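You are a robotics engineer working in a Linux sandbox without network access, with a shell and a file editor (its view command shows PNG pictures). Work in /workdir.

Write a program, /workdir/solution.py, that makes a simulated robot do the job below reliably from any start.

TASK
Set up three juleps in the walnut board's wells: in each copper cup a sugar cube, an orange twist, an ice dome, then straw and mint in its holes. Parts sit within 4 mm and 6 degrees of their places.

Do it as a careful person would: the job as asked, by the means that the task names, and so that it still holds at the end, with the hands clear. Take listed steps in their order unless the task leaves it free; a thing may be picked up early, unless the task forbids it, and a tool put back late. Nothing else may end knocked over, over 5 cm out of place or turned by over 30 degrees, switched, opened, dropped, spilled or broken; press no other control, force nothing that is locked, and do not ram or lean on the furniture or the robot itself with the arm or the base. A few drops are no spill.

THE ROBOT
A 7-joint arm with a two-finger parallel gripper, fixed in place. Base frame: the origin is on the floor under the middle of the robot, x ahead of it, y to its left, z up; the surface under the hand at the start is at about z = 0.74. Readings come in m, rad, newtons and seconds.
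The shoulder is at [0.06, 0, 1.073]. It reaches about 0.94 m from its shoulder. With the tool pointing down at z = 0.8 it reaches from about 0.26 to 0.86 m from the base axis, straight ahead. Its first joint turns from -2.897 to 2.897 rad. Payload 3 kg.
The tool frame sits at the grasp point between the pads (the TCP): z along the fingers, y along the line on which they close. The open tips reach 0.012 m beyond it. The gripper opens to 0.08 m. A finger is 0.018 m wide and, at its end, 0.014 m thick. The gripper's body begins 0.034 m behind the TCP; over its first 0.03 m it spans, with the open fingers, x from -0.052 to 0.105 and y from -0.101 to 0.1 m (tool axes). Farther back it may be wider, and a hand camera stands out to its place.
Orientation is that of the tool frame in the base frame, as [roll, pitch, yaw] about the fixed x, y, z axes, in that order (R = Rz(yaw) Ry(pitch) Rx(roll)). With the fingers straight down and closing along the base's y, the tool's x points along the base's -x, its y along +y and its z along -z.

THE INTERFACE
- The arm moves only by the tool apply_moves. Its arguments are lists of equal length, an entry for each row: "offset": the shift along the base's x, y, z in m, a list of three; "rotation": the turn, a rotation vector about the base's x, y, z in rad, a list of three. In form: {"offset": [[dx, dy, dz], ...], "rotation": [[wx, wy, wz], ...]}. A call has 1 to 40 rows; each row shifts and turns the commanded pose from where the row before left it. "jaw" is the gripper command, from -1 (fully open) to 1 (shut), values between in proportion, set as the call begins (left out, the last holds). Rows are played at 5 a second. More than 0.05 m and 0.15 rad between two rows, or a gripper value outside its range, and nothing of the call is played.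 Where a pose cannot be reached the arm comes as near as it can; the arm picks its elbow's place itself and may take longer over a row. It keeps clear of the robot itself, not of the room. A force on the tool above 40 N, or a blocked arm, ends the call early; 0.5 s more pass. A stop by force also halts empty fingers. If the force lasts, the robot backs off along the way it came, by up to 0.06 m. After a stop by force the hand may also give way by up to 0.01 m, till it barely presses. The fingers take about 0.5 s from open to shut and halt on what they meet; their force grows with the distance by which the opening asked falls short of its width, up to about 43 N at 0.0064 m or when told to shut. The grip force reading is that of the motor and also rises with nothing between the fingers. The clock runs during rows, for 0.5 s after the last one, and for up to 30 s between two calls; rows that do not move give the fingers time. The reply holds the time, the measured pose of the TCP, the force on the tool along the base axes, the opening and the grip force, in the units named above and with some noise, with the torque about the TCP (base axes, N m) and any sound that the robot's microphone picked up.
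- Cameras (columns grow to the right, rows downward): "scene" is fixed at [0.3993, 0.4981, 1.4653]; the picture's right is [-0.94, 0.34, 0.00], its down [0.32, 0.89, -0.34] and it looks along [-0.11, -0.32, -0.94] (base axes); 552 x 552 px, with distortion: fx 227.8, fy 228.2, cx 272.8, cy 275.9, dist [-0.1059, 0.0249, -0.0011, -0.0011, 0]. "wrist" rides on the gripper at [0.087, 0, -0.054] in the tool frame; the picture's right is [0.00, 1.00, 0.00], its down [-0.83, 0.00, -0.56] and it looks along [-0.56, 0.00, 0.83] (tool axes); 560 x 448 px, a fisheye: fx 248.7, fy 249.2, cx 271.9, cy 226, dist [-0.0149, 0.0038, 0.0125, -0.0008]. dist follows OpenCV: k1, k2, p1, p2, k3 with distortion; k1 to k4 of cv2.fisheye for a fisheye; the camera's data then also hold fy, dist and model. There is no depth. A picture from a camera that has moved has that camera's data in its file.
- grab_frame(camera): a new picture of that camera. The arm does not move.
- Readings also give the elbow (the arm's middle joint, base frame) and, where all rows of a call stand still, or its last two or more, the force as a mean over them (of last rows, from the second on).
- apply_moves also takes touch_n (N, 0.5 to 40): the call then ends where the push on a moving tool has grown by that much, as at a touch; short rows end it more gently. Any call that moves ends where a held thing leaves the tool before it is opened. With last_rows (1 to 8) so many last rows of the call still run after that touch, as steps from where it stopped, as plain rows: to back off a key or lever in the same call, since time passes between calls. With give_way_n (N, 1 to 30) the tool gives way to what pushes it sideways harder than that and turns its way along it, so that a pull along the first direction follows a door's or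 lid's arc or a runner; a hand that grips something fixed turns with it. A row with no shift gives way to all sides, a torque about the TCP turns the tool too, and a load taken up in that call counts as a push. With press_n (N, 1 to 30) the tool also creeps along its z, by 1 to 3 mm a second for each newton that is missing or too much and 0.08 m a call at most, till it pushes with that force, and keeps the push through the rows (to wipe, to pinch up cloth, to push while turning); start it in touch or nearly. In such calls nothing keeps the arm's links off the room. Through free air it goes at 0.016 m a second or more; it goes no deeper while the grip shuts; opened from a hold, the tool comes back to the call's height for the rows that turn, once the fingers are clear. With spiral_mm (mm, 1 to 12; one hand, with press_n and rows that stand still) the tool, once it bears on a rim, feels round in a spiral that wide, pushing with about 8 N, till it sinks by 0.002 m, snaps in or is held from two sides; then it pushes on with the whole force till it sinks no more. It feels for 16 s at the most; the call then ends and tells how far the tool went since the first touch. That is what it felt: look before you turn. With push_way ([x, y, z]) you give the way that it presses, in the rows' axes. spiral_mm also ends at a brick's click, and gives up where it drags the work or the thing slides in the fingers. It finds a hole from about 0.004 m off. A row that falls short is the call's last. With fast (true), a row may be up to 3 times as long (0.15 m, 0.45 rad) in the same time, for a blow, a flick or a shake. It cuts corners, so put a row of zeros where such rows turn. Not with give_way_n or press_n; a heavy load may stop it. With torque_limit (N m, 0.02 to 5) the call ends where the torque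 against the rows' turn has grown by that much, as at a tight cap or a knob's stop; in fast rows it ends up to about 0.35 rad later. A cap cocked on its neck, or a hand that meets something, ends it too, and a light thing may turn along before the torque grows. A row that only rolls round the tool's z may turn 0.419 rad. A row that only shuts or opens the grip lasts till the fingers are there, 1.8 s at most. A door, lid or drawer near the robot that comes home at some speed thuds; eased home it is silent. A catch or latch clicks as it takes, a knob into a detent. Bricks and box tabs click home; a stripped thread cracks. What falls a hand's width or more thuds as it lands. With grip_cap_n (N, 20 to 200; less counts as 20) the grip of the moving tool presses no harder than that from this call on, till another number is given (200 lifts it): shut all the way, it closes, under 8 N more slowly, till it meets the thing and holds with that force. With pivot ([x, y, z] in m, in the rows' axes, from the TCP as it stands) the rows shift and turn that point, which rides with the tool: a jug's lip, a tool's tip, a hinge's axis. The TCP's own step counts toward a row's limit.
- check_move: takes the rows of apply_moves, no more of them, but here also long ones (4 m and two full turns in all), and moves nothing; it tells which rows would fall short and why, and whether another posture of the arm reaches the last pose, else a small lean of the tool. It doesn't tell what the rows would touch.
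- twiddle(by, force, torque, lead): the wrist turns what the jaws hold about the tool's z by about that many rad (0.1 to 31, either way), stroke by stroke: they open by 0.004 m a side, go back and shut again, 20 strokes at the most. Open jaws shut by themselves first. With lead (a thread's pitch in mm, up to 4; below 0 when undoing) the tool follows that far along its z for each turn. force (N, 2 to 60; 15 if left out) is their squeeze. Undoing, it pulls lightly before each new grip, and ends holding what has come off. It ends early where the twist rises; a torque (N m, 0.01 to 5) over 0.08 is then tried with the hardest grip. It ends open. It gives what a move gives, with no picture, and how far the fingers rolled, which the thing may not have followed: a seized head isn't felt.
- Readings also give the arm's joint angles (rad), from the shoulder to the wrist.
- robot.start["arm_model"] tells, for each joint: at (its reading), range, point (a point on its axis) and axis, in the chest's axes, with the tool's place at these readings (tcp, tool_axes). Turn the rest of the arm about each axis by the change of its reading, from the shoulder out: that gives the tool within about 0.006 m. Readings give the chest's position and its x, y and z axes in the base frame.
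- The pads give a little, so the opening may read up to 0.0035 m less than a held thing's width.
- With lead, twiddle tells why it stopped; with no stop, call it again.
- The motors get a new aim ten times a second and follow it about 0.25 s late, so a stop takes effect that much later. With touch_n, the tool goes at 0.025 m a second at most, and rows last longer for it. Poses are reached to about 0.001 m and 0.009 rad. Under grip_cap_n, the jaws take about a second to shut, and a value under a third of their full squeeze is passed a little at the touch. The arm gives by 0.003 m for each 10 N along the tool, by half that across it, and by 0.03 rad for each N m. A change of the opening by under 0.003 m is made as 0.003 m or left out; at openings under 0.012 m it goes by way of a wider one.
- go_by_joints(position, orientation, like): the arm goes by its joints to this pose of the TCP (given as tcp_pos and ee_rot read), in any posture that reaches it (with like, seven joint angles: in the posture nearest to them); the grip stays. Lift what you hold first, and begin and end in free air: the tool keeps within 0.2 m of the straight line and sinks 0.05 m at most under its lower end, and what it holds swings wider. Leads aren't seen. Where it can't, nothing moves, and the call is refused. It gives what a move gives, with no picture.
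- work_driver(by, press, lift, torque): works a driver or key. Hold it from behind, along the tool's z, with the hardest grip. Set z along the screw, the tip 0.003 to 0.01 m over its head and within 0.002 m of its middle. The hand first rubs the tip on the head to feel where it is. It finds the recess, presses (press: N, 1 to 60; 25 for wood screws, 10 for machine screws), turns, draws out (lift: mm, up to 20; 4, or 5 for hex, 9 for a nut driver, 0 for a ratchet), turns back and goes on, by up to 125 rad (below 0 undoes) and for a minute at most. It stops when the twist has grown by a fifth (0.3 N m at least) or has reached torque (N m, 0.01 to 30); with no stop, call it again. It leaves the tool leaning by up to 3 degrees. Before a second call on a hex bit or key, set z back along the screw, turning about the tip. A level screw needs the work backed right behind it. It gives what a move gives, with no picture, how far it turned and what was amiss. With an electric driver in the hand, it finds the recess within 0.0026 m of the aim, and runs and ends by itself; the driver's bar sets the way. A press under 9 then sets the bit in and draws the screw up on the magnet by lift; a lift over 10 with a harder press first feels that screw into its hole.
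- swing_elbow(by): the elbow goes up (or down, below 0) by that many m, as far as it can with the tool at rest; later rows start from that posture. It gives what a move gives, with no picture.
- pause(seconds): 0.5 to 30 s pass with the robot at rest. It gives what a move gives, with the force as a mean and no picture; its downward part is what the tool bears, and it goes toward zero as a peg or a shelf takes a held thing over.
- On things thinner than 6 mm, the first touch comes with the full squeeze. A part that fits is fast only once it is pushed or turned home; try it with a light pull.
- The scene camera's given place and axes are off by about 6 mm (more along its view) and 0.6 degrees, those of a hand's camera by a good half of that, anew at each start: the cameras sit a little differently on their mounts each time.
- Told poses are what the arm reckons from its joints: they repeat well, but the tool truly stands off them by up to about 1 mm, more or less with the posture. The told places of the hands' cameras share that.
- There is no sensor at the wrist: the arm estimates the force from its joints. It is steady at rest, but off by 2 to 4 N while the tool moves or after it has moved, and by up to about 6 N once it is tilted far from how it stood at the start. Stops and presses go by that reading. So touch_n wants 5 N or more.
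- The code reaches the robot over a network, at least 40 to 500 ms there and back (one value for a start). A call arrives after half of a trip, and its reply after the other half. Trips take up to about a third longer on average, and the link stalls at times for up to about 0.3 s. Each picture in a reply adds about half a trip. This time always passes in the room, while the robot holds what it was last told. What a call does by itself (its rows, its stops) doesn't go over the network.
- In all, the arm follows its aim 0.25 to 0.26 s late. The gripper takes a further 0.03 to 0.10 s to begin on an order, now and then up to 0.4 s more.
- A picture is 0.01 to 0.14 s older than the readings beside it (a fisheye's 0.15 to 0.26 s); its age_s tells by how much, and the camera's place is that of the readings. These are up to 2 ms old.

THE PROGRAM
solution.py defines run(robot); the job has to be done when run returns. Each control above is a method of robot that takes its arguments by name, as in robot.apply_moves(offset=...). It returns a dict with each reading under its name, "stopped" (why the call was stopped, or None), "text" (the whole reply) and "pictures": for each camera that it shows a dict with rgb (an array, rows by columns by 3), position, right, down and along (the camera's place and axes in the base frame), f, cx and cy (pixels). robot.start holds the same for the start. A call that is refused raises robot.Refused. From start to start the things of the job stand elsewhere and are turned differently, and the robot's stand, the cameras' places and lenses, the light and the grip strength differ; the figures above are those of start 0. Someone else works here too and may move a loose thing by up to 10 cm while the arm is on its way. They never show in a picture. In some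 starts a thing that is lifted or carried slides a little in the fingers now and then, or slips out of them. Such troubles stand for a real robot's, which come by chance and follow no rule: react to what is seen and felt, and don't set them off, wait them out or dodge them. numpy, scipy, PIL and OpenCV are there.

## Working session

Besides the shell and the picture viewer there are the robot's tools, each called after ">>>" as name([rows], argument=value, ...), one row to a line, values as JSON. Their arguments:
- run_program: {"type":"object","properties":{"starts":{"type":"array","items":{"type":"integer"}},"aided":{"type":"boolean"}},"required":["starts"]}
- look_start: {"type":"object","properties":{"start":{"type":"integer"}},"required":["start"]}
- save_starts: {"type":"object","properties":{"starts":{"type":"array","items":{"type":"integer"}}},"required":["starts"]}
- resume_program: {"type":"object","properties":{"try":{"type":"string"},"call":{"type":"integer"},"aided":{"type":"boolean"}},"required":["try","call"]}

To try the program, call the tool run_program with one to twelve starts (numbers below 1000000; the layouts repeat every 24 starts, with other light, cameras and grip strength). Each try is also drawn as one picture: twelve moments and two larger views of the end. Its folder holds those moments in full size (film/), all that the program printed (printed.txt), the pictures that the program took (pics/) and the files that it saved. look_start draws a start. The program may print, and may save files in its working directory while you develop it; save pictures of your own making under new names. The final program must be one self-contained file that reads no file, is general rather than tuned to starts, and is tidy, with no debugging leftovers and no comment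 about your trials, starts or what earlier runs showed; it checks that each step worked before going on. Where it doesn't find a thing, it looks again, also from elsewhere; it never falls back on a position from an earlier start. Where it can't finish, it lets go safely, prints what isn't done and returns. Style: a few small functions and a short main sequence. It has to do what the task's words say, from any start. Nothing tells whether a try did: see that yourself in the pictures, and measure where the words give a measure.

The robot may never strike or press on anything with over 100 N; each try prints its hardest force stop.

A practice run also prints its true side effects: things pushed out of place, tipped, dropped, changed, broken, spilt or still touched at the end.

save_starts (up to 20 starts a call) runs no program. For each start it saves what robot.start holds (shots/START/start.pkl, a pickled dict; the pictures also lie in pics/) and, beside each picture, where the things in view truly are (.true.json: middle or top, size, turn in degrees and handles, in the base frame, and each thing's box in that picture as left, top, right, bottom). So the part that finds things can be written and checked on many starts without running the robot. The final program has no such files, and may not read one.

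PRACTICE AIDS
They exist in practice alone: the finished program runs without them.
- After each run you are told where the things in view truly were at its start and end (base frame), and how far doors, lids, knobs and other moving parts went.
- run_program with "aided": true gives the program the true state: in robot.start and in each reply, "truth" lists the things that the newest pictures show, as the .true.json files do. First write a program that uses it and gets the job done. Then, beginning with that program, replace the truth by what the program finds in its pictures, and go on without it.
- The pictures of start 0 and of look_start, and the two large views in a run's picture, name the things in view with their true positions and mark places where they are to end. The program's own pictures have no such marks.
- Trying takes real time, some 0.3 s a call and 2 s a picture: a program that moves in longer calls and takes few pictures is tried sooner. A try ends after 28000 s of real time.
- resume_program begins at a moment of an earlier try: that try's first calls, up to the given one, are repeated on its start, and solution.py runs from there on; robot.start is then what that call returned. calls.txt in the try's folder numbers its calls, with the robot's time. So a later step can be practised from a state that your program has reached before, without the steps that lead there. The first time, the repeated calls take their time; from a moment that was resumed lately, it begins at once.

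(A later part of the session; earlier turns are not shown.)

>>> run_program(starts=[72,73,74,75,76,77,78,79,80,81,82,83], aided=true)

```text
start 72: the program ran to its end; ended at 4331 s after 2536 calls; force stops 0; side effects: none; picture: runs/039_start72/film.png
truly, at the start (base frame, m): walnut serving board middle [0.359, 0.505, 0.751], turned -45.0 degrees; copper julep cup middle [0.257, 0.393, 0.787], turned 1.0 degrees; white sugar cube middle [0.515, 0.318, 0.751], turned -47.0 degrees; orange twist middle [0.546, 0.284, 0.751], turned -53.0 degrees; crushed ice dome middle [0.389, 0.632, 0.784], turned -44.0 degrees; black paper straw middle [0.626, 0.495, 0.808], turned -40.0 degrees; mint stalk middle [0.386, 0.177, 0.749], turned 53.0 degrees; copper julep cup middle [0.07, 0.505, 0.787], turned -133.0 degrees; white sugar cube middle [0.549, 0.35, 0.751], turned -40.0 degrees; orange twist middle [0.581, 0.316, 0.751], turned -47.0 degrees; crushed ice dome middle [0.452, 0.571, 0.784], turned -44.0 degrees; black paper straw middle [0.664, 0.463, 0.808], turned -40.0 degrees; mint stalk middle [0.751, 0.5, 0.749], turned -64.0 degrees; copper julep cup middle [0.338, 0.747, 0.787], turned -44.0 degrees; white sugar cube middle [0.584, 0.382, 0.751], turned -33.0 degrees; orange twist middle [0.615, 0.348, 0.751], turned -41.0 degrees
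truly, at the end (base frame, m): walnut serving board middle [0.36, 0.505, 0.751], turned -46.0 degrees; copper julep cup middle [0.422, 0.442, 0.799], turned -45.0 degrees; crushed ice dome middle [0.424, 0.441, 0.837], turned -45.0 degrees; black paper straw middle [0.368, 0.498, 0.881], turned -90.0 degrees; mint stalk middle [0.415, 0.454, 0.881], turned 96.0 degrees; copper julep cup middle [0.36, 0.506, 0.799], turned -180.0 degrees; crushed ice dome middle [0.361, 0.507, 0.837], turned -54.0 degrees; black paper straw middle [0.284, 0.465, 0.756], turned -60.0 degrees; mint stalk middle [0.751, 0.5, 0.749], turned -64.0 degrees; copper julep cup middle [0.299, 0.569, 0.799], turned -93.0 degrees; white sugar cube middle [0.584, 0.382, 0.751], turned -33.0 degrees; crushed ice dome middle [0.301, 0.569, 0.837], turned -63.0 degrees; black paper straw middle [0.363, 0.366, 0.743], turned -94.0 degrees; mint stalk middle [0.462, 0.692, 0.749], turned 35.0 degrees; ice pan middle [0.452, 0.571, 0.745], turned -44.0 degrees; green bitters bottle middle [0.138, 0.682, 0.792], turned -45.0 degrees

start 73: the program ran to its end; ended at 2299 s after 1683 calls; force stops 0; side effects: none; picture: runs/039_start73/film.png
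truly, at the start (base frame, m): walnut serving board middle [0.346, 0.516, 0.751], turned -45.0 degrees; copper julep cup middle [0.128, 0.607, 0.787], turned -133.0 degrees; white sugar cube middle [0.483, 0.354, 0.751], turned -38.0 degrees; orange twist middle [0.52, 0.326, 0.751], turned -44.0 degrees; crushed ice dome middle [0.327, 0.692, 0.784], turned -46.0 degrees; black paper straw middle [0.593, 0.544, 0.808], turned -45.0 degrees; mint stalk middle [0.361, 0.283, 0.749], turned -71.0 degrees; copper julep cup middle [0.327, 0.833, 0.787], turned -37.0 degrees; white sugar cube middle [0.512, 0.391, 0.751], turned -31.0 degrees; orange twist middle [0.548, 0.363, 0.751], turned -38.0 degrees; crushed ice dome middle [0.389, 0.629, 0.784], turned -46.0 degrees; black paper straw middle [0.629, 0.508, 0.808], turned -45.0 degrees; mint stalk middle [0.27, 0.414, 0.749], turned -160.0 degrees; copper julep cup middle [0.433, 0.734, 0.787], turned 125.0 degrees; white sugar cube middle [0.541, 0.428, 0.751], turned -24.0 degrees; orange twist middle [0.577, 0.4, 0.751], turned -32.0 degrees
truly, at the end (base frame, m): walnut serving board middle [0.347, 0.516, 0.751], turned -45.0 degrees; copper julep cup middle [0.409, 0.453, 0.799], turned 54.0 degrees; crushed ice dome middle [0.409, 0.452, 0.837], turned -45.0 degrees; black paper straw middle [0.593, 0.544, 0.808], turned -45.0 degrees; mint stalk middle [0.401, 0.466, 0.881], turned 179.0 degrees; copper julep cup middle [0.346, 0.515, 0.799], turned -128.0 degrees; crushed ice dome middle [0.285, 0.578, 0.837], turned -45.0 degrees; black paper straw middle [0.418, 0.443, 0.881], turned -81.0 degrees; mint stalk middle [0.27, 0.414, 0.749], turned -160.0 degrees; copper julep cup middle [0.284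, 0.577, 0.799], turned 20.0 degrees; crushed ice dome middle [0.346, 0.516, 0.837], turned -45.0 degrees; black paper straw middle [0.664, 0.474, 0.808], turned -45.0 degrees; mint stalk middle [0.592, 0.603, 0.749], turned 54.0 degrees; ice pan middle [0.389, 0.629, 0.745], turned -46.0 degrees; sugar dish middle [0.534, 0.378, 0.744], turned 53.0 degrees; green bitters bottle middle [0.103, 0.718, 0.792], turned -45.0 degrees
CRASH

start 74: the program ran to its end; ended at 1756 s after 1196 calls; force stops 0; side effects: jl mint2 broken; picture: runs/039_start74/film.png
truly, at the start (base frame, m): walnut serving board middle [0.28, 0.477, 0.751], turned 135.0 degrees; copper julep cup middle [0.101, 0.602, 0.787], turned -74.0 degrees; white sugar cube middle [0.484, 0.402, 0.751], turned -51.0 degrees; orange twist middle [0.513, 0.366, 0.751], turned -57.0 degrees; crushed ice dome middle [0.344, 0.659, 0.784], turned -31.0 degrees; black paper straw middle [0.629, 0.576, 0.808], turned -53.0 degrees; mint stalk middle [0.58, 0.642, 0.749], turned 135.0 degrees; copper julep cup middle [0.281, 0.756, 0.787], turned -69.0 degrees; white sugar cube middle [0.52, 0.432, 0.751], turned -44.0 degrees; orange twist middle [0.549, 0.396, 0.751], turned -51.0 degrees; crushed ice dome middle [0.42, 0.614, 0.784], turned -31.0 degrees; black paper straw middle [0.659, 0.536, 0.808], turned -53.0 degrees; mint stalk middle [0.533, 0.279, 0.753], turned 124.0 degrees; copper julep cup middle [0.433, 0.812, 0.787], turned 49.0 degrees; white sugar cube middle [0.557, 0.461, 0.751], turned -37.0 degrees; orange twist middle [0.586, 0.425, 0.751], turned -45.0 degrees
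truly, at the end (base frame, m): walnut serving board middle [0.28, 0.477, 0.751], turned 135.0 degrees; copper julep cup middle [0.342, 0.415, 0.799], turned -119.0 degrees; crushed ice dome middle [0.281, 0.476, 0.837], turned -45.0 degrees; black paper straw middle [0.629, 0.576, 0.808], turned -53.0 degrees; mint stalk middle [0.58, 0.642, 0.749], turned 135.0 degrees; copper julep cup middle [0.28, 0.477, 0.799], turned 126.0 degrees; orange twist middle [0.551, 0.393, 0.751], turned -55.0 degrees; crushed ice dome middle [0.42, 0.614, 0.784], turned -31.0 degrees; black paper straw middle [0.352, 0.406, 0.881], turned -97.0 degrees; mint stalk middle [0.533, 0.279, 0.753], turned 124.0 degrees; copper julep cup middle [0.433, 0.812, 0.787], turned 49.0 degrees; white sugar cube middle [0.557, 0.457, 0.751], turned -38.0 degrees; crushed ice dome middle [0.343, 0.414, 0.837], turned -44.0 degrees; black paper straw middle [0.289, 0.467, 0.881], turned -81.0 degrees; mint stalk middle [0.46, 0.733, 0.75], turned 54.0 degrees; ice pan middle [0.42, 0.614, 0.745], turned -31.0 degrees

start 75: the program did not end by itself; ended at 112 s after 114 calls; force stops 0; side effects: none; picture: runs/039_start75/film.png
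truly, at the start (base frame, m): walnut serving board middle [0.522, 0.43, 0.751], turned -46.0 degrees; copper julep cup middle [0.37, 0.58, 0.787], turned 157.0 degrees; white sugar cube middle [0.646, 0.272, 0.751], turned -49.0 degrees; orange twist middle [0.677, 0.237, 0.751], turned -55.0 degrees; crushed ice dome middle [0.53, 0.579, 0.784], turned -43.0 degrees; black paper straw middle [0.812, 0.428, 0.808], turned -51.0 degrees; mint stalk middle [0.684, 0.58, 0.749], turned -104.0 degrees; copper julep cup middle [0.382, 0.378, 0.787], turned -136.0 degrees; white sugar cube middle [0.682, 0.303, 0.751], turned -42.0 degrees; orange twist middle [0.712, 0.268, 0.751], turned -49.0 degrees; crushed ice dome middle [0.594, 0.519, 0.784], turned -43.0 degrees; black paper straw middle [0.844, 0.389, 0.808], turned -51.0 degrees; mint stalk middle [0.487, 0.282, 0.749], turned 0.0 degrees; copper julep cup middle [0.474, 0.717, 0.787], turned -16.0 degrees; white sugar cube middle [0.717, 0.334, 0.751], turned -35.0 degrees; orange twist middle [0.748, 0.299, 0.751], turned -43.0 degrees
truly, at the end (base frame, m): walnut serving board middle [0.522, 0.43, 0.751], turned -46.0 degrees; copper julep cup middle [0.37, 0.58, 0.787], turned 157.0 degrees; white sugar cube middle [0.646, 0.272, 0.751], turned -49.0 degrees; orange twist middle [0.677, 0.237, 0.751], turned -55.0 degrees; crushed ice dome middle [0.53, 0.579, 0.784], turned -43.0 degrees; black paper straw middle [0.812, 0.428, 0.808], turned -51.0 degrees; mint stalk middle [0.684, 0.58, 0.749], turned -104.0 degrees; copper julep cup middle [0.382, 0.378, 0.787], turned -136.0 degrees; white sugar cube middle [0.682, 0.303, 0.751], turned -42.0 degrees; orange twist middle [0.712, 0.268, 0.751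], turned -49.0 degrees; crushed ice dome middle [0.594, 0.519, 0.784], turned -43.0 degrees; black paper straw middle [0.844, 0.389, 0.808], turned -51.0 degrees; mint stalk middle [0.487, 0.282, 0.749], turned 0.0 degrees; copper julep cup middle [0.474, 0.717, 0.787], turned -16.0 degrees; white sugar cube middle [0.717, 0.334, 0.751], turned -35.0 degrees; orange twist middle [0.748, 0.299, 0.751], turned -43.0 degrees

start 76: the program ran to its end; ended at 23 s after 16 calls; force stops 0; side effects: none; picture: runs/039_start76/film.png
truly, at the start (base frame, m): walnut serving board middle [0.136, 0.569, 0.751], turned -131.0 degrees; copper julep cup middle [0.076, 0.782, 0.787], turned -175.0 degrees; white sugar cube middle [0.261, 0.444, 0.751], turned -32.0 degrees; orange twist middle [0.3, 0.419, 0.751], turned -38.0 degrees; crushed ice dome middle [0.252, 0.78, 0.784], turned -45.0 degrees; black paper straw middle [0.498, 0.664, 0.808], turned -54.0 degrees; mint stalk middle [0.402, 0.443, 0.749], turned 150.0 degrees; copper julep cup middle [-0.044, 0.709, 0.787], turned -87.0 degrees; white sugar cube middle [0.287, 0.483, 0.751], turned -25.0 degrees; orange twist middle [0.325, 0.459, 0.751], turned -32.0 degrees; crushed ice dome middle [0.315, 0.718, 0.784], turned -45.0 degrees; black paper straw middle [0.528, 0.623, 0.808], turned -54.0 degrees; mint stalk middle [0.468, 0.583, 0.78], turned -175.0 degrees; copper julep cup middle [0.187, 0.844, 0.787], turned 48.0 degrees; white sugar cube middle [0.312, 0.523, 0.751], turned -18.0 degrees; orange twist middle [0.351, 0.498, 0.751], turned -26.0 degrees
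truly, at the end (base frame, m): walnut serving board middle [0.136, 0.569, 0.751], turned -131.0 degrees; copper julep cup middle [0.076, 0.782, 0.787], turned -175.0 degrees; white sugar cube middle [0.261, 0.444, 0.751], turned -32.0 degrees; orange twist middle [0.3, 0.419, 0.751], turned -38.0 degrees; crushed ice dome middle [0.252, 0.78, 0.784], turned -45.0 degrees; black paper straw middle [0.498, 0.664, 0.808], turned -54.0 degrees; mint stalk middle [0.402, 0.443, 0.749], turned 150.0 degrees; copper julep cup middle [-0.044, 0.709, 0.787], turned -87.0 degrees; white sugar cube middle [0.287, 0.483, 0.751], turned -25.0 degrees; orange twist middle [0.325, 0.459, 0.751], turned -32.0 degrees; crushed ice dome middle [0.315, 0.718, 0.784], turned -45.0 degrees; black paper straw middle [0.528, 0.623, 0.808], turned -54.0 degrees; mint stalk middle [0.468, 0.583, 0.78], turned -175.0 degrees; copper julep cup middle [0.187, 0.844, 0.787], turned 48.0 degrees; white sugar cube middle [0.312, 0.523, 0.751], turned -18.0 degrees; orange twist middle [0.351, 0.498, 0.751], turned -26.0 degrees
CRASH

start 77: the program did not end by itself; ended at 100 s after 114 calls; force stops 0; side effects: none; picture: runs/039_start77/film.png
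truly, at the start (base frame, m): walnut serving board middle [0.562, 0.126, 0.751], turned -89.0 degrees; copper julep cup middle [0.521, 0.361, 0.787], turned -82.0 degrees; white sugar cube middle [0.55, -0.085, 0.751], turned -87.0 degrees; orange twist middle [0.552, -0.131, 0.751], turned -93.0 degrees; crushed ice dome middle [0.68, 0.223, 0.784], turned -90.0 degrees; black paper straw middle [0.757, -0.059, 0.808], turned -85.0 degrees; mint stalk middle [0.389, 0.132, 0.749], turned -152.0 degrees; copper julep cup middle [0.606, 0.34, 0.787], turned -85.0 degrees; white sugar cube middle [0.597, -0.082, 0.751], turned -80.0 degrees; orange twist middle [0.599, -0.128, 0.751], turned -87.0 degrees; crushed ice dome middle [0.68, 0.135, 0.784], turned -90.0 degrees; black paper straw middle [0.762, -0.109, 0.808], turned -85.0 degrees; mint stalk middle [0.754, 0.01, 0.754], turned 42.0 degrees; copper julep cup middle [0.745, 0.345, 0.787], turned -84.0 degrees; white sugar cube middle [0.643, -0.08, 0.751], turned -73.0 degrees; orange twist middle [0.646, -0.126, 0.751], turned -81.0 degrees
truly, at the end (base frame, m): walnut serving board middle [0.562, 0.126, 0.751], turned -89.0 degrees; copper julep cup middle [0.521, 0.361, 0.787], turned -82.0 degrees; white sugar cube middle [0.55, -0.085, 0.751], turned -87.0 degrees; orange twist middle [0.552, -0.131, 0.751], turned -93.0 degrees; crushed ice dome middle [0.68, 0.223, 0.784], turned -90.0 degrees; black paper straw middle [0.757, -0.059, 0.808], turned -85.0 degrees; mint stalk middle [0.389, 0.132, 0.749], turned -152.0 degrees; copper julep cup middle [0.606, 0.34, 0.787], turned -85.0 degrees; white sugar cube middle [0.597, -0.082, 0.751], turned -80.0 degrees; orange twist middle [0.599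, -0.128, 0.751], turned -87.0 degrees; crushed ice dome middle [0.68, 0.135, 0.784], turned -90.0 degrees; black paper straw middle [0.762, -0.109, 0.808], turned -85.0 degrees; mint stalk middle [0.754, 0.01, 0.754], turned 42.0 degrees; copper julep cup middle [0.745, 0.345, 0.787], turned -84.0 degrees; white sugar cube middle [0.643, -0.08, 0.751], turned -73.0 degrees; orange twist middle [0.646, -0.126, 0.751], turned -81.0 degrees

start 78: the program ran to its end; ended at 4357 s after 3080 calls; force stops 0; side effects: jl straw1 on the floor; jl straw0 broken; jl straw2 is still touched; picture: runs/039_start78/film.png
truly, at the start (base frame, m): walnut serving board middle [0.436, 0.186, 0.751], turned -178.0 degrees; copper julep cup middle [0.425, 0.31, 0.787], turned 74.0 degrees; white sugar cube middle [0.528, 0.044, 0.751], turned -86.0 degrees; orange twist middle [0.532, -0.002, 0.751], turned -92.0 degrees; crushed ice dome middle [0.665, 0.322, 0.784], turned -93.0 degrees; black paper straw middle [0.741, 0.036, 0.808], turned -88.0 degrees; mint stalk middle [0.468, 0.052, 0.749], turned -3.0 degrees; copper julep cup middle [0.758, 0.155, 0.787], turned 89.0 degrees; white sugar cube middle [0.575, 0.047, 0.751], turned -79.0 degrees; orange twist middle [0.579, 0.001, 0.751], turned -86.0 degrees; crushed ice dome middle [0.661, 0.234, 0.784], turned -93.0 degrees; black paper straw middle [0.742, -0.014, 0.808], turned -88.0 degrees; mint stalk middle [0.864, -0.062, 0.8], turned -89.0 degrees; copper julep cup middle [0.758, 0.418, 0.787], turned -169.0 degrees; white sugar cube middle [0.622, 0.05, 0.751], turned -72.0 degrees; orange twist middle [0.625, 0.004, 0.751], turned -80.0 degrees
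truly, at the end (base frame, m): walnut serving board middle [0.436, 0.186, 0.751], turned -178.0 degrees; copper julep cup middle [0.436, 0.185, 0.799], turned -104.0 degrees; crushed ice dome middle [0.348, 0.184, 0.837], turned 178.0 degrees; black paper straw middle [0.745, 0.028, 0.808], turned -117.0 degrees; mint stalk middle [0.359, 0.181, 0.881], turned -90.0 degrees; copper julep cup middle [0.347, 0.184, 0.799], turned 1.0 degrees; crushed ice dome middle [0.524, 0.187, 0.837], turned -179.0 degrees; mint stalk middle [0.864, -0.062, 0.8], turned -89.0 degrees; copper julep cup middle [0.524, 0.188, 0.799], turned 13.0 degrees; orange twist middle [0.629, 0.006, 0.751], turned -80.0 degrees; crushed ice dome middle [0.436, 0.184, 0.837], turned -178.0 degrees; black paper straw middle [0.131, 0.144, 0.743], turned 86.0 degrees; mint stalk middle [0.791, 0.044, 0.757], turned -136.0 degrees; sugar dish middle [0.581, 0.025, 0.744], turned 5.0 degrees; ice pan middle [0.661, 0.234, 0.745], turned -93.0 degrees; green bitters bottle middle [0.53, 0.485, 0.792], turned -90.0 degrees

start 79: the program ran to its end; ended at 3945 s after 2759 calls; force stops 0; side effects: none; picture: runs/039_start79/film.png
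truly, at the start (base frame, m): walnut serving board middle [0.456, 0.103, 0.751], turned -179.0 degrees; copper julep cup middle [0.491, 0.297, 0.787], turned 166.0 degrees; white sugar cube middle [0.546, -0.044, 0.751], turned -90.0 degrees; orange twist middle [0.546, -0.09, 0.751], turned -96.0 degrees; crushed ice dome middle [0.68, 0.273, 0.784], turned -90.0 degrees; black paper straw middle [0.785, -0.009, 0.808], turned -91.0 degrees; mint stalk middle [0.759, 0.083, 0.752], turned -75.0 degrees; copper julep cup middle [0.52, 0.401, 0.787], turned -146.0 degrees; white sugar cube middle [0.593, -0.044, 0.751], turned -83.0 degrees; orange twist middle [0.593, -0.09, 0.751], turned -90.0 degrees; crushed ice dome middle [0.68, 0.185, 0.784], turned -90.0 degrees; black paper straw middle [0.784, -0.059, 0.808], turned -91.0 degrees; mint stalk middle [0.663, 0.035, 0.749], turned -113.0 degrees; copper julep cup middle [0.714, 0.409, 0.787], turned 86.0 degrees; white sugar cube middle [0.64, -0.044, 0.751], turned -76.0 degrees; orange twist middle [0.64, -0.09, 0.751], turned -84.0 degrees
truly, at the end (base frame, m): walnut serving board middle [0.456, 0.103, 0.751], turned -179.0 degrees; copper julep cup middle [0.369, 0.102, 0.799], turned -73.0 degrees; crushed ice dome middle [0.369, 0.1, 0.837], turned -170.0 degrees; black paper straw middle [0.356, 0.099, 0.882], turned 66.0 degrees; mint stalk middle [0.378, 0.105, 0.881], turned -46.0 degrees; copper julep cup middle [0.545, 0.105, 0.799], turned -11.0 degrees; white sugar cube middle [0.598, -0.045, 0.751], turned -83.0 degrees; crushed ice dome middle [0.545, 0.105, 0.837], turned -179.0 degrees; black paper straw middle [0.27, 0.125, 0.743], turned 44.0 degrees; mint stalk middle [0.663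, 0.035, 0.749], turned -113.0 degrees; copper julep cup middle [0.457, 0.103, 0.799], turned -93.0 degrees; orange twist middle [0.64, -0.062, 0.751], turned -84.0 degrees; crushed ice dome middle [0.457, 0.103, 0.837], turned -179.0 degrees; black paper straw middle [0.444, 0.234, 0.743], turned 2.0 degrees; mint stalk middle [0.485, -0.069, 0.749], turned 173.0 degrees; sugar dish middle [0.6, -0.069, 0.744], turned 0.0 degrees

start 80: the program did not end by itself; ended at 145 s after 114 calls; force stops 0; side effects: none; picture: runs/039_start80/film.png
truly, at the start (base frame, m): walnut serving board middle [0.427, 0.016, 0.751], turned 169.0 degrees; copper julep cup middle [0.416, 0.204, 0.787], turned 150.0 degrees; white sugar cube middle [0.568, -0.122, 0.751], turned -92.0 degrees; orange twist middle [0.566, -0.168, 0.751], turned -98.0 degrees; crushed ice dome middle [0.669, 0.18, 0.784], turned -87.0 degrees; black paper straw middle [0.769, -0.107, 0.808], turned -80.0 degrees; mint stalk middle [0.431, -0.156, 0.749], turned -161.0 degrees; copper julep cup middle [0.524, 0.185, 0.787], turned -70.0 degrees; white sugar cube middle [0.615, -0.123, 0.751], turned -85.0 degrees; orange twist middle [0.613, -0.169, 0.751], turned -92.0 degrees; crushed ice dome middle [0.673, 0.093, 0.784], turned -87.0 degrees; black paper straw middle [0.778, -0.156, 0.808], turned -80.0 degrees; mint stalk middle [0.767, 0.191, 0.749], turned 113.0 degrees; copper julep cup middle [0.742, 0.339, 0.787], turned 39.0 degrees; white sugar cube middle [0.662, -0.124, 0.751], turned -78.0 degrees; orange twist middle [0.66, -0.17, 0.751], turned -86.0 degrees
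truly, at the end (base frame, m): walnut serving board middle [0.427, 0.016, 0.751], turned 169.0 degrees; copper julep cup middle [0.416, 0.204, 0.787], turned 150.0 degrees; white sugar cube middle [0.568, -0.122, 0.751], turned -92.0 degrees; orange twist middle [0.566, -0.168, 0.751], turned -98.0 degrees; crushed ice dome middle [0.669, 0.18, 0.784], turned -87.0 degrees; black paper straw middle [0.769, -0.107, 0.808], turned -80.0 degrees; mint stalk middle [0.431, -0.156, 0.749], turned -161.0 degrees; copper julep cup middle [0.524, 0.185, 0.787], turned -70.0 degrees; white sugar cube middle [0.615, -0.123, 0.751], turned -85.0 degrees; orange twist middle [0.613, -0.169, 0.751], turned -92.0 degrees; crushed ice dome middle [0.673, 0.093, 0.784], turned -87.0 degrees; black paper straw middle [0.778, -0.156, 0.808], turned -80.0 degrees; mint stalk middle [0.767, 0.191, 0.749], turned 113.0 degrees; copper julep cup middle [0.742, 0.339, 0.787], turned 39.0 degrees; white sugar cube middle [0.662, -0.124, 0.751], turned -78.0 degrees; orange twist middle [0.66, -0.17, 0.751], turned -86.0 degrees

start 81: the program ran to its end; ended at 2341 s after 1930 calls; force stops 0; side effects: none; picture: runs/039_start81/film.png
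truly, at the start (base frame, m): walnut serving board middle [0.249, 0.427, 0.751], turned -2.0 degrees; copper julep cup middle [0.072, 0.625, 0.787], turned -43.0 degrees; white sugar cube middle [0.467, 0.365, 0.751], turned -45.0 degrees; orange twist middle [0.499, 0.332, 0.751], turned -51.0 degrees; crushed ice dome middle [0.343, 0.682, 0.784], turned -47.0 degrees; black paper straw middle [0.601, 0.537, 0.808], turned -49.0 degrees; mint stalk middle [0.528, 0.638, 0.749], turned 48.0 degrees; copper julep cup middle [0.239, 0.719, 0.787], turned -47.0 degrees; white sugar cube middle [0.5, 0.398, 0.751], turned -38.0 degrees; orange twist middle [0.532, 0.366, 0.751], turned -45.0 degrees; crushed ice dome middle [0.403, 0.618, 0.784], turned -47.0 degrees; black paper straw middle [0.634, 0.499, 0.808], turned -49.0 degrees; mint stalk middle [0.364, 0.29, 0.749], turned 164.0 degrees; copper julep cup middle [0.308, 0.775, 0.787], turned -59.0 degrees; white sugar cube middle [0.533, 0.431, 0.751], turned -31.0 degrees; orange twist middle [0.566, 0.399, 0.751], turned -39.0 degrees
truly, at the end (base frame, m): walnut serving board middle [0.249, 0.427, 0.751], turned -2.0 degrees; copper julep cup middle [0.084, 0.574, 0.768], turned 9.0 degrees; orange twist middle [0.499, 0.333, 0.751], turned -51.0 degrees; crushed ice dome middle [0.339, 0.425, 0.837], turned -2.0 degrees; black paper straw middle [0.602, 0.537, 0.808], turned -49.0 degrees; mint stalk middle [0.528, 0.638, 0.749], turned 48.0 degrees; copper julep cup middle [0.18, 0.725, 0.768], turned -92.0 degrees; white sugar cube middle [0.5, 0.398, 0.751], turned -40.0 degrees; orange twist middle [0.529, 0.361, 0.751], turned -39.0 degrees; crushed ice dome middle [0.403, 0.618, 0.784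], turned -47.0 degrees; black paper straw middle [0.634, 0.499, 0.808], turned -49.0 degrees; mint stalk middle [0.43, 0.166, 0.749], turned 91.0 degrees; copper julep cup middle [0.338, 0.425, 0.799], turned 74.0 degrees; white sugar cube middle [0.533, 0.432, 0.751], turned -32.0 degrees; crushed ice dome middle [0.463, 0.553, 0.784], turned -47.0 degrees; black paper straw middle [0.352, 0.425, 0.882], turned -37.0 degrees

start 82: the program ran to its end; ended at 1284 s after 991 calls; force stops 1, the hardest at 63 N; side effects: jl cup2 on the floor; picture: runs/039_start82/film.png
truly, at the start (base frame, m): walnut serving board middle [0.461, 0.079, 0.751], turned 7.0 degrees; copper julep cup middle [0.528, 0.343, 0.787], turned 29.0 degrees; white sugar cube middle [0.55, -0.063, 0.751], turned -86.0 degrees; orange twist middle [0.553, -0.109, 0.751], turned -92.0 degrees; crushed ice dome middle [0.68, 0.223, 0.784], turned -90.0 degrees; black paper straw middle [0.77, -0.058, 0.808], turned -82.0 degrees; mint stalk middle [0.59, 0.252, 0.749], turned -61.0 degrees; copper julep cup middle [0.443, 0.244, 0.787], turned 143.0 degrees; white sugar cube middle [0.597, -0.06, 0.751], turned -79.0 degrees; orange twist middle [0.6, -0.106, 0.751], turned -86.0 degrees; crushed ice dome middle [0.68, 0.135, 0.784], turned -90.0 degrees; black paper straw middle [0.777, -0.108, 0.808], turned -82.0 degrees; mint stalk middle [0.402, -0.078, 0.749], turned -89.0 degrees; copper julep cup middle [0.777, 0.204, 0.787], turned 91.0 degrees; white sugar cube middle [0.644, -0.057, 0.751], turned -72.0 degrees; orange twist middle [0.647, -0.103, 0.751], turned -80.0 degrees
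truly, at the end (base frame, m): walnut serving board middle [0.458, 0.078, 0.751], turned 7.0 degrees; copper julep cup middle [0.401, 0.078, 0.788], turned -82.0 degrees; white sugar cube middle [0.55, -0.063, 0.751], turned -86.0 degrees; orange twist middle [0.553, -0.109, 0.751], turned -92.0 degrees; crushed ice dome middle [0.68, 0.223, 0.784], turned -90.0 degrees; black paper straw middle [0.77, -0.058, 0.808], turned -82.0 degrees; mint stalk middle [0.59, 0.252, 0.749], turned -61.0 degrees; copper julep cup middle [0.532, 0.059, 0.789], turned -119.0 degrees; white sugar cube middle [0.597, -0.06, 0.751], turned -79.0 degrees; orange twist middle [0.6, -0.106, 0.751], turned -86.0 degrees; crushed ice dome middle [0.68, 0.135, 0.784], turned -90.0 degrees; black paper straw middle [0.777, -0.108, 0.808], turned -82.0 degrees; mint stalk middle [0.402, -0.078, 0.749], turned -89.0 degrees; white sugar cube middle [0.644, -0.057, 0.751], turned -72.0 degrees; orange twist middle [0.647, -0.103, 0.751], turned -80.0 degrees; crushed ice dome middle [0.68, 0.047, 0.784], turned -90.0 degrees

start 83: the program did not end by itself; ended at 106 s after 114 calls; force stops 0; side effects: none; picture: runs/039_start83/film.png
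truly, at the start (base frame, m): walnut serving board middle [0.391, 0.549, 0.751], turned -44.0 degrees; copper julep cup middle [0.152, 0.554, 0.787], turned -23.0 degrees; white sugar cube middle [0.503, 0.392, 0.751], turned -44.0 degrees; crushed ice dome middle [0.394, 0.709, 0.784], turned -45.0 degrees; black paper straw middle [0.653, 0.576, 0.808], turned -44.0 degrees; mint stalk middle [0.597, 0.617, 0.754], turned 86.0 degrees; copper julep cup middle [0.261, 0.509, 0.787], turned 10.0 degrees; white sugar cube middle [0.536, 0.426, 0.751], turned -37.0 degrees; crushed ice dome middle [0.456, 0.647, 0.784], turned -45.0 degrees; black paper straw middle [0.69, 0.541, 0.808], turned -44.0 degrees; mint stalk middle [0.655, 0.44, 0.753], turned -135.0 degrees; copper julep cup middle [0.22, 0.706, 0.787], turned 44.0 degrees; white sugar cube middle [0.569, 0.459, 0.751], turned -30.0 degrees; crushed ice dome middle [0.518, 0.585, 0.784], turned -45.0 degrees; black paper straw middle [0.726, 0.506, 0.808], turned -44.0 degrees; mint stalk middle [0.418, 0.224, 0.749], turned 129.0 degrees
truly, at the end (base frame, m): walnut serving board middle [0.391, 0.549, 0.751], turned -44.0 degrees; copper julep cup middle [0.152, 0.554, 0.787], turned -23.0 degrees; white sugar cube middle [0.503, 0.392, 0.751], turned -44.0 degrees; orange twist middle [0.536, 0.36, 0.751], turned -50.0 degrees; crushed ice dome middle [0.394, 0.709, 0.784], turned -45.0 degrees; black paper straw middle [0.653, 0.576, 0.808], turned -44.0 degrees; mint stalk middle [0.597, 0.617, 0.754], turned 86.0 degrees; copper julep cup middle [0.261, 0.509, 0.787], turned 10.0 degrees; white sugar cube middle [0.536, 0.426, 0.751], turned -37.0 degrees; orange twist middle [0.569, 0.393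, 0.751], turned -44.0 degrees; crushed ice dome middle [0.456, 0.647, 0.784], turned -45.0 degrees; black paper straw middle [0.69, 0.541, 0.808], turned -44.0 degrees; mint stalk middle [0.655, 0.44, 0.753], turned -135.0 degrees; copper julep cup middle [0.22, 0.706, 0.787], turned 44.0 degrees; white sugar cube middle [0.569, 0.459, 0.751], turned -30.0 degrees; orange twist middle [0.602, 0.427, 0.751], turned -38.0 degrees
```

```bash
cd /workdir; for s in 75 77 80 83 76; do echo == $s; cat runs/039_start$s/printed.txt | tail -5; cat runs/039_start$s/log.txt | tail -15; done; echo; tail -15 runs/039_start73/log.txt; free -m; du -sh runs
```

```text
== 75
== 77
== 80
== 83
== 76
CRASH
    try: r = f(*a, **k)
             ~^^^^^^^^^
  File "solution.py", line 1334, in survey
    frames = overview(hand, shift)
  File "solution.py", line 1326, in overview
    hand.travel(hand.viewpoint(lens, azimuth + yaw, -0.15))
    ~~~~~~~~~~~^^^^^^^^^^^^^^^^^^^^^^^^^^^^^^^^^^^^^^^^^^^^
  File "solution.py", line 1173, in travel
    return self.go(goal)
           ~~~~~~~^^^^^^
  File "solution.py", line 1160, in go
    raise Trouble("the arm was stopped on its way")
<run_path>.Trouble: the arm was stopped on its way

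  16   23.3 END real 17

1683 2299.3 Traceback (most recent call last):
  File "solution.py", line 1684, in run
    try: _run(Spy(robot))
         ~~~~^^^^^^^^^^^^
  File "solution.py", line 1606, in run
    hand.travel(Pose(at_height(counter.board.foot, 1.1), facing(counter.far)))
    ~~~~~~~~~~~^^^^^^^^^^^^^^^^^^^^^^^^^^^^^^^^^^^^^^^^^^^^^^^^^^^^^^^^^^^^^^^
  File "solution.py", line 1173, in travel
    return self.go(goal)
           ~~~~~~~^^^^^^
  File "solution.py", line 1160, in go
    raise Trouble("the arm was stopped on its way")
<run_path>.Trouble: the arm was stopped on its way

1683 2299.3 END real 2636
               total        used        free      shared  buff/cache   available
Mem:            3984         298        3764          13          91        3685
Swap:              0           0           0
2.7G	runs
```

```bash
cd /workdir && grep -v "   plan\|   held" runs/039_start72/log.txt | cut -c1-210
```

```text
 114  160.0 survey mount [ 3.8 -4.4 -1.2 -3.2  2.   2.6] [('cup', 3), ('cube', 3), ('twist', 3), ('dome', 3), ('straw', 3), ('mint', 3)] board -1
 114  160.0 FIT copper cup 2
 124  179.9    close true-est [ 0.2  0.4 -0.6] yaw 1 tilt 0
 142  210.2    settle [0.2 0.2]
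 157  230.7    inspect copper cup 2 TRUE vs seat: true-est [ 0.5 -0.2 -0.5] yaw 1 tilt 0 | seen foot [ 0.3  0.1 -1.1] mid [ 0.3  0.1 -1.1] yaw 0.6 tilt 0.0 q 0.90
 157  230.7 FIT copper cup 1
 167  250.3    close true-est [-0.4  0.3 -0.1] yaw 2 tilt 0
 192  292.3    settle [ 0.2 -0.3]
 207  313.2    inspect copper cup 1 TRUE vs seat: true-est [ 0.1  0.9 -0.5] yaw 3 tilt 0 | seen foot [-0.4  0.3 -1.7] mid [-0.4  0.3 -1.7] yaw 0.6 tilt 0.0 q 0.93
 207  313.2 FIT copper cup 0
 217  338.4    close true-est [0.1 0.2 0.4] yaw 1 tilt 0
 238  380.3    settle [0.5 0.2]
 253  401.6    inspect copper cup 0 TRUE vs seat: true-est [-0.3  0.1 -0.5] yaw 1 tilt 0 | seen foot [-0.5 -0.3 -0.8] mid [-0.5 -0.3 -0.8] yaw 0.6 tilt 0.0 q 0.99
 253  401.6 FIT sugar cube 2
 263  418.1    close true-est [0.4 0.3 0.1] yaw 0 tilt 0
 327  514.1    level [-0.9 -1.4  0. ] [0.2 0.4 0. ]
 342  538.2    inspect sugar cube 2 TRUE vs seat: true-est [-1.3  7.3  0.6] yaw 5 tilt 0 | seen foot [-5.3  3.9 -0.1] mid [-5.3  3.9 -0.1] yaw 4.9 tilt 0.0 q 0.94
 342  538.2 PRINT not done: the sugar cube of julep 3
 342  538.2 FIT sugar cube 1
 352  555.7    close true-est [-0.2  0.4  0.1] yaw 0 tilt 0
 399  628.1    level [-0.8 -1.5  0. ] [-0.3  0.2  0. ]
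 414  652.8    inspect sugar cube 1 TRUE vs seat: true-est [2.6 1.7 1.2] yaw 1 tilt 0 | seen foot [ 1.7  2.9 -0.1] mid [ 1.7  2.9 -0.1] yaw 2.9 tilt 0.0 q 0.95
 414  652.8 FIT sugar cube 0
 414  652.8 PRINT a sugar cube is out of reach
 414  652.8 PRINT a sugar cube is out of reach
 414  652.8 PRINT a sugar cube is out of reach
 414  652.8 PRINT a sugar cube is out of reach
 414  652.8 PRINT a sugar cube is out of reach
 414  652.8 PRINT a sugar cube is out of reach
 414  652.8 PRINT not done: the sugar cube of julep 1
 414  652.8 FIT orange twist 2
 424  672.0    close true-est [ 0.3 -0.5  0. ] yaw 1 tilt 0
 488  770.5    level [-0.9 -1.3  0. ] [-0.2 -0.6 -0. ]
 503  794.6    inspect orange twist 2 TRUE vs seat: true-est [0.5 0.4 1.1] yaw -2 tilt 0 | seen foot [-21.   11.7   0. ] mid [-21.   11.7   0. ] yaw 129.6 tilt 0.0 q 0.46
 503  794.6 PRINT not done: the orange twist of julep 3
 503  794.6 FIT orange twist 1
 513  812.1    close true-est [ 2.6 -1.7  0. ] yaw -179 tilt 0
 538  858.1    level [0.4 0.2 0. ] [0.4 0.3 0. ]
 553  882.8    inspect orange twist 1 TRUE vs seat: true-est [-0.6  2.8  2.7] yaw -171 tilt 34 | seen foot [-11.3  19.9   0. ] mid [-11.3  19.9   0. ] yaw 171.6 tilt 0.0 q 0.37
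 553  882.8 PRINT not done: the orange twist of julep 2
 553  882.8 FIT orange twist 0
 563  900.5    close true-est [ 0.3 -0.3  0. ] yaw 1 tilt 0
 626  999.1    level [-0.4 -1.9  0. ] [-0.6 -0.  -0. ]
 641 1023.6    inspect orange twist 0 TRUE vs seat: true-est [-0.6  1.3  0.8] yaw 2 tilt 0 | seen foot [-20.    9.4   0. ] mid [-20.    9.4   0. ] yaw -56.4 tilt 0.0 q 0.48
 641 1023.6 PRINT not done: the orange twist of julep 1
 641 1023.6 FIT ice dome 2
 651 1039.6    close true-est [-0.3  0.2  1.4] yaw 0 tilt 0
 668 1068.8    settle [0.3 0.3]
 683 1090.3    inspect ice dome 2 TRUE vs seat: true-est [ 0.2 -0.   1.1] yaw 1 tilt 0 | seen foot [0.5 0.  0.3] mid [0.5 0.  0.3] yaw 0.2 tilt 0.0 q 1.00
 683 1090.3 FIT ice dome 1
 693 1108.9    close true-est [-0.2  0.6  1.7] yaw 0 tilt 0
 709 1137.4    settle [0.1 0.3]
 724 1166.1    inspect ice dome 1 TRUE vs seat: true-est [0.2 0.4 1.7] yaw 1 tilt 0 | seen foot [ 0.6 -0.1  0.9] mid [ 0.6 -0.1  0.9] yaw -0.2 tilt 0.0 q 1.00
 724 1166.1 FIT ice dome 0
 734 1182.0    close true-est [-93.2 -67.2  53.9] yaw -1 tilt 0
 757 1218.6    settle [-0.1  0.6]
 772 1240.5    inspect ice dome 0 TRUE vs seat: true-est [ 62.2 -62.1   0.8] yaw 1 tilt 0 | seen foot [ 1.   0.3 -0.1] mid [ 1.   0.3 -0.1] yaw -0.4 tilt 0.0 q 1.00
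 772 1240.5 FIT straw 2
 782 1262.0    close true-est [-0.   0.2 -0.2] yaw 5 tilt 0
 862 1401.5    pinch False 0.0146 0.0
 862 1401.5 PRINT the fingers missed a straw
 872 1421.4    close true-est [-0.   0.6  0.8] yaw -6 tilt 0
 952 1560.2    pinch False 0.0146 0.0
 952 1560.2 PRINT the fingers missed a straw
 962 1579.9    close true-est [-0.1  0.9 -0.2] yaw 5 tilt 0
1042 1717.4    pinch False 0.0146 0.1
1042 1717.4 PRINT the fingers missed a straw
1052 1736.5    close true-est [-0.2  0.4  0.8] yaw -6 tilt 0
1132 1874.9    pinch False 0.0146 0.1
1132 1874.9 PRINT the fingers missed a straw
1142 1893.8    close true-est [-38.2  33.2   0.8] yaw -6 tilt 1
1218 2022.9    pinch True 0.0068 2.2
1226 2035.4    fit_held q 1.00 moved [0.2 0.3 0. ] true-est [ 194.3   62.8 -147.7] yaw -6 tilt 0
1229 2039.0    fit_held q 1.00 moved [ 4.4 -0.1 -0.1] true-est [ 195.9   62.  -138.1] yaw -6 tilt 0
1231 2042.4    settle [-0.1  0. ]
1234 2047.0 STOP thread_in stopped in row 1: the force on the tool changed by as much as was asked; the commanded pose now lies on the row's line, as far along as the tool got [0.8, 0.7, 1.3] [0.4316, 0.4312, 0
1240 2053.5    fit_held q 0.97 moved [-8.8  0.3 -0. ] true-est [ 192.2   65.1 -147.6] yaw -6 tilt 0
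1243 2057.2    fit_held q 1.00 moved [1.9 0.  0.1] true-est [ 195.3   62.  -137.1] yaw -6 tilt 0
1244 2059.3    settle [-0.2  0.2]
1247 2064.0 STOP thread_in stopped in row 1: the force on the tool changed by as much as was asked; the commanded pose now lies on the row's line, as far along as the tool got [1.5, -0.5, 0.4] [0.4328, 0.4312, 
1253 2070.5    fit_held q 1.00 moved [ 1.6 -0.   0. ] true-est [ 195.5   61.7 -146.1] yaw -6 tilt 0
1256 2074.1    fit_held q 1.00 moved [ 5.6  0.1 -0.1] true-est [ 196.3   60.7 -137.3] yaw -6 tilt 0
1260 2080.3    settle [-0.2 -0.4]
1263 2084.7 STOP thread_in stopped in row 1: the force on the tool changed by as much as was asked; the commanded pose now lies on the row's line, as far along as the tool got [0.0, -0.3, 2.9] [0.432, 0.4312, 0
1269 2091.0    fit_held q 1.00 moved [-3.3  0.1  0.1] true-est [ 194.8   62.8 -146.3] yaw -6 tilt 0
1272 2094.7    fit_held q 1.00 moved [ 4.  -0.3 -0.1] true-est [ 196.5   61.6 -136.5] yaw -6 tilt 0
1274 2098.1    settle [-0.1 -0.1]
1277 2102.3 STOP thread_in stopped in row 1: the force on the tool changed by as much as was asked; the commanded pose now lies on the row's line, as far along as the tool got [0.8, -1.0, 1.7] [0.4329, 0.4311, 
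1280 2106.0 PRINT a straw doesn't find its hole
1312 2164.7 PRINT a straw has been moved
1312 2164.7 PRINT not done: the straw of julep 3
1312 2164.7 FIT mint stalk 2
1322 2185.5    close true-est [-0.3  0.8  0.2] yaw -0 tilt 83
1337 2212.3    fit_held q 1.00 moved [-0.9 -1.8  0.8] true-est [-1.2  0.3 -1.3] yaw 0 tilt 1
1340 2216.1    fit_held q 1.00 moved [ 0.6  0.1 -0.6] true-est [-0.5  0.2 -0.8] yaw 0 tilt 1
1343 2220.7    settle [-0.1 -0.3]
1363 2256.2    inspect mint stalk 2 TRUE vs seat: true-est [4.6 1.4 0.6] yaw 0 tilt 7 | seen foot [-3.5 -2.   0. ] mid [ 1.9  4.  -0.5] yaw 0.4 tilt 7.4 q 1.00
1376 2285.1    settle [ 0.  -0.4]
1394 2317.1    inspect mint stalk 2 TRUE vs seat: true-est [0.6 5.4 0.6] yaw 0 tilt 8 | seen foot [ 2.9 -1.8  0. ] mid [-3.1  4.1 -0.6] yaw 0.4 tilt 7.8 q 0.98
1407 2346.8    settle [ 0.1 -0.2]
1425 2378.7    inspect mint stalk 2 TRUE vs seat: true-est [-0.4 -4.6  0.6] yaw 0 tilt 7 | seen foot [-1.6  2.8  0. ] mid [ 3.6 -3.2 -0.5] yaw 0.3 tilt 7.3 q 1.00
1439 2408.5    settle [0.3 0.2]
1457 2440.6    inspect mint stalk 2 TRUE vs seat: true-est [ 4.6 -0.6  0.6] yaw 0 tilt 7 | seen foot [-1.6 -3.7  0. ] mid [ 4.   2.4 -0.5] yaw 0.4 tilt 7.6 q 1.00
1470 2468.7    settle [0.5 0.1]
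1488 2501.8    inspect mint stalk 2 TRUE vs seat: true-est [-4.4  2.4  0.6] yaw 2 tilt 4 | seen foot [-1.1  0.6  0. ] mid [-4.5 -1.8 -0.1] yaw 0.4 tilt 3.9 q 1.00
1504 2534.7    settle [0.1 0.3]
1514 2553.2 PRINT the arm was stopped on its way
1527 2579.3    inspect mint stalk 2 TRUE vs seat: true-est [-1.4 -5.6  0.6] yaw 2 tilt 6 | seen foot [-2.3 -2.5  0. ] mid [ 3.4 -4.7 -0.3] yaw 0.5 tilt 5.6 q 1.00
1540 2607.6    settle [-0.2  0.3]
1558 2639.6    inspect mint stalk 2 TRUE vs seat: true-est [-0.4  4.4  0.6] yaw 2 tilt 8 | seen foot [ 2.5 -4.2  0. ] mid [-3.2  2.1 -0.6] yaw 0.3 tilt 7.9 q 0.99
1573 2670.7    settle [0.  0.4]
1591 2702.6    inspect mint stalk 2 TRUE vs seat: true-est [-2.4 -1.6  0.6] yaw 2 tilt 6 | seen foot [1.5 3.7 0. ] mid [ 0.1 -2.4 -0.3] yaw 0.2 tilt 5.8 q 1.00
1604 2731.3    settle [-0.3  0.2]
1622 2763.4    inspect mint stalk 2 TRUE vs seat: true-est [1.6 3.4 0.6] yaw 2 tilt 5 | seen foot [-1.  -2.8  0. ] mid [-1.1  3.5 -0.3] yaw 0.2 tilt 5.9 q 1.00
1634 2790.2    settle [-0.4  0.1]
1652 2822.2    inspect mint stalk 2 TRUE vs seat: true-est [-3.4  0.4  0.6] yaw 3 tilt 8 | seen foot [3.1 3.4 0. ] mid [-2.6 -2.3 -0.5] yaw 0.4 tilt 7.5 q 1.00
1664 2849.2    settle [-0.3  0.2]
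1682 2881.1    inspect mint stalk 2 TRUE vs seat: true-est [-2.4 -2.6  0.6] yaw 6 tilt 5 | seen foot [0.2 2.2 0. ] mid [ 0.3 -4.  -0.3] yaw 0.2 tilt 5.7 q 1.00
1697 2913.4    settle [-0.2  0.3]
1715 2945.3    inspect mint stalk 2 TRUE vs seat: true-est [1.6 3.4 0.6] yaw 6 tilt 3 | seen foot [ 0.9 -1.   0. ] mid [-0.7  2.8 -0.1] yaw 0.3 tilt 3.8 q 1.00
1715 2945.3 FIT straw 1
1725 2964.9    close true-est [-0.4  0.9 -0.2] yaw -6 tilt 0
1795 3085.5    pinch True 0.0068 2.2
1803 3097.2    fit_held q 1.00 moved [ 1.8  0.5 -0. ] true-est [ 0.3  0.7 -2.6] yaw -5 tilt 0
1806 3101.1    fit_held q 1.00 moved [ 6.3 -0.  -0.2] true-est [ 2.6 -2.2 -2.8] yaw -6 tilt 0
1809 3105.8    settle [0.2 0.2]
1812 3110.7 STOP thread_in stopped in row 2: the force on the tool changed by as much as was asked; the commanded pose now lies on the row's line, as far along as the tool got [1.2, -0.4, 0.4] [0.3728, 0.4916, 
1818 3117.2    fit_held q 0.97 moved [-9.2  0.1  0.2] true-est [-0.   0.4  2. ] yaw -6 tilt 5
1821 3120.9    fit_held q 1.00 moved [3.1 0.1 0.1] true-est [ 0.9 -0.1  1.8] yaw -6 tilt 1
1824 3125.7    settle [0.2 0.4]
1844 3162.4    inspect straw 1 TRUE vs seat: true-est [ 1.2 -0.1  0.6] yaw -5 tilt 0 | seen foot [ 1.4 -0.2  0. ] mid [ 1.5 -0.1 -0. ] yaw 0.9 tilt 0.1 q 0.99
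1844 3162.4 FIT mint stalk 1
1854 3181.5    close true-est [ -47.7 -236.4  132.6] yaw 1 tilt 3
1859 3191.1 STOP lay_out/fetch/take stopped in row 1: the arm was blocked (forearm on something outside); the commanded pose is now the measured one [1.3, -1.3, -1.3] [0.4819, 0.6602, 0.7954]
1859 3191.1 PRINT the arm was stopped on its way
1869 3207.9    close true-est [ -47.7 -236.7  132.8] yaw 1 tilt 4
1874 3217.8 STOP lay_out/fetch/take stopped in row 1: the arm was blocked (forearm on something outside); the commanded pose is now the measured one [0.9, -0.6, -1.3] [0.4802, 0.6593, 0.796]
1874 3217.8 PRINT the arm was stopped on its way
1884 3234.7    close true-est [ -47.4 -236.7  133.5] yaw 1 tilt 4
1889 3244.5 STOP lay_out/fetch/take stopped in row 1: the arm was blocked (forearm on something outside); the commanded pose is now the measured one [0.5, -0.8, -1.2] [0.4799, 0.6568, 0.7956]
1889 3244.5 PRINT the arm was stopped on its way
1899 3261.8    close true-est [ -47.5 -236.5  133.2] yaw 1 tilt 4
1901 3267.7 STOP lay_out/fetch/take stopped in row 9: the arm was blocked (forearm on something outside); the commanded pose is now the measured one [1.6, 0.2, -0.5] [0.4835, 0.6503, 0.8028]
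1901 3267.7 PRINT the arm was stopped on its way
1911 3284.2    close true-est [ -47.5 -236.8  132.8] yaw 1 tilt 4
1916 3294.0 STOP lay_out/fetch/take stopped in row 1: the arm was blocked (forearm on something outside); the commanded pose is now the measured one [0.6, -2.7, -0.6] [0.4807, 0.6578, 0.7964]
1916 3294.0 PRINT the arm was stopped on its way
1926 3311.0    close true-est [ -47.5 -236.5  133.1] yaw 1 tilt 4
1931 3321.0 STOP lay_out/fetch/take stopped in row 1: the arm was blocked (forearm on something outside); the commanded pose is now the measured one [-0.2, -1.6, -0.4] [0.479, 0.6584, 0.796]
1931 3321.0 PRINT the arm was stopped on its way
1931 3321.0 PRINT not done: the mint stalk of julep 2
1931 3321.0 FIT straw 0
1941 3339.3    close true-est [-0.2  0.7 -0.2] yaw -6 tilt 0
2005 3453.1    pinch True 0.0068 1.6
2013 3465.5    fit_held q 1.00 moved [-0.   0.6  0. ] true-est [-0.9  0.8 -0.6] yaw -6 tilt 0
2016 3469.3    fit_held q 1.00 moved [ 4.4  0.1 -0.1] true-est [ 0.7 -0.3 -0.6] yaw -6 tilt 0
2019 3474.2    settle [-0.4  0.2]
2022 3478.6 STOP thread_in stopped in row 1: the force on the tool changed by as much as was asked; the commanded pose now lies on the row's line, as far along as the tool got [2.6, -0.1, 0.2] [0.307, 0.5581, 0
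2028 3485.2    fit_held q 1.00 moved [ 6.6 -0.3 -0.4] true-est [ 3.6 -3.3  1.4] yaw -6 tilt 3
2031 3489.1    fit_held q 0.91 moved [-13.9   0.2   0.3] true-est [-0.6  1.1  1.9] yaw -6 tilt 6
2033 3493.6    settle [-0.   0.2]
2036 3498.4 STOP thread_in stopped in row 2: the force on the tool changed by as much as was asked; the commanded pose now lies on the row's line, as far along as the tool got [0.0, -0.4, 2.3] [0.3084, 0.5586, 
2042 3504.9    fit_held q 0.00 moved [ 7.8  0.1 -0. ] true-est [ 0.9 -1.2  2.1] yaw -6 tilt 5
2042 3504.9 PRINT a straw doesn't hang as it should
2074 3561.0 PRINT a straw has been moved
2167 3712.6 PRINT a straw had to be looked for
2260 3860.2 PRINT a straw had to be looked for
2353 4006.7 PRINT a straw had to be looked for
2446 4153.5 PRINT a straw had to be looked for
2446 4153.5 PRINT not done: the straw of julep 1
2446 4153.5 FIT mint stalk 0
2456 4175.6    close true-est [ -47.4 -236.6  133.4] yaw 1 tilt 4
2461 4185.8 STOP lay_out/fetch/take stopped in row 2: the arm was blocked (forearm on something outside); the commanded pose is now the measured one [1.4, 0.6, 0.0] [0.4854, 0.6538, 0.7932]
2461 4185.8 PRINT the arm was stopped on its way
2471 4204.6    close true-est [ -47.5 -236.8  133.4] yaw 1 tilt 4
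2476 4214.9 STOP lay_out/fetch/take stopped in row 2: the arm was blocked (forearm on something outside); the commanded pose is now the measured one [2.8, -0.2, 0.1] [0.4835, 0.6588, 0.79]
2476 4214.9 PRINT the arm was stopped on its way
2486 4232.2    close true-est [ -47.6 -236.6  133.1] yaw 1 tilt 4
2491 4242.1 STOP lay_out/fetch/take stopped in row 1: the arm was blocked (forearm on something outside); the commanded pose is now the measured one [1.5, -0.9, -0.6] [0.4826, 0.6613, 0.793]
2491 4242.1 PRINT the arm was stopped on its way
2501 4259.6    close true-est [ -47.4 -236.9  133.8] yaw 1 tilt 4
2506 4269.9 STOP lay_out/fetch/take stopped in row 2: the arm was blocked (forearm on something outside); the commanded pose is now the measured one [1.4, 1.3, -0.3] [0.4815, 0.6592, 0.7896]
2506 4269.9 PRINT the arm was stopped on its way
2516 4288.7    close true-est [ -47.6 -236.6  132.9] yaw 1 tilt 4
2518 4294.3 STOP lay_out/fetch/take stopped in row 9: the arm was blocked (hand on something outside); the commanded pose is now the measured one [0.2, -0.3, 1.0] [0.4852, 0.6476, 0.8382]
2518 4294.3 PRINT the arm was stopped on its way
2528 4310.9    close true-est [ -47.4 -236.8  133.4] yaw 1 tilt 4
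2533 4321.0 STOP lay_out/fetch/take stopped in row 1: the arm was blocked (forearm on something outside); the commanded pose is now the measured one [0.4, 0.3, -0.3] [0.4813, 0.6607, 0.7939]
2533 4321.0 PRINT the arm was stopped on its way
2533 4321.0 PRINT not done: the mint stalk of julep 1
2536 4330.0 END real 4246
```

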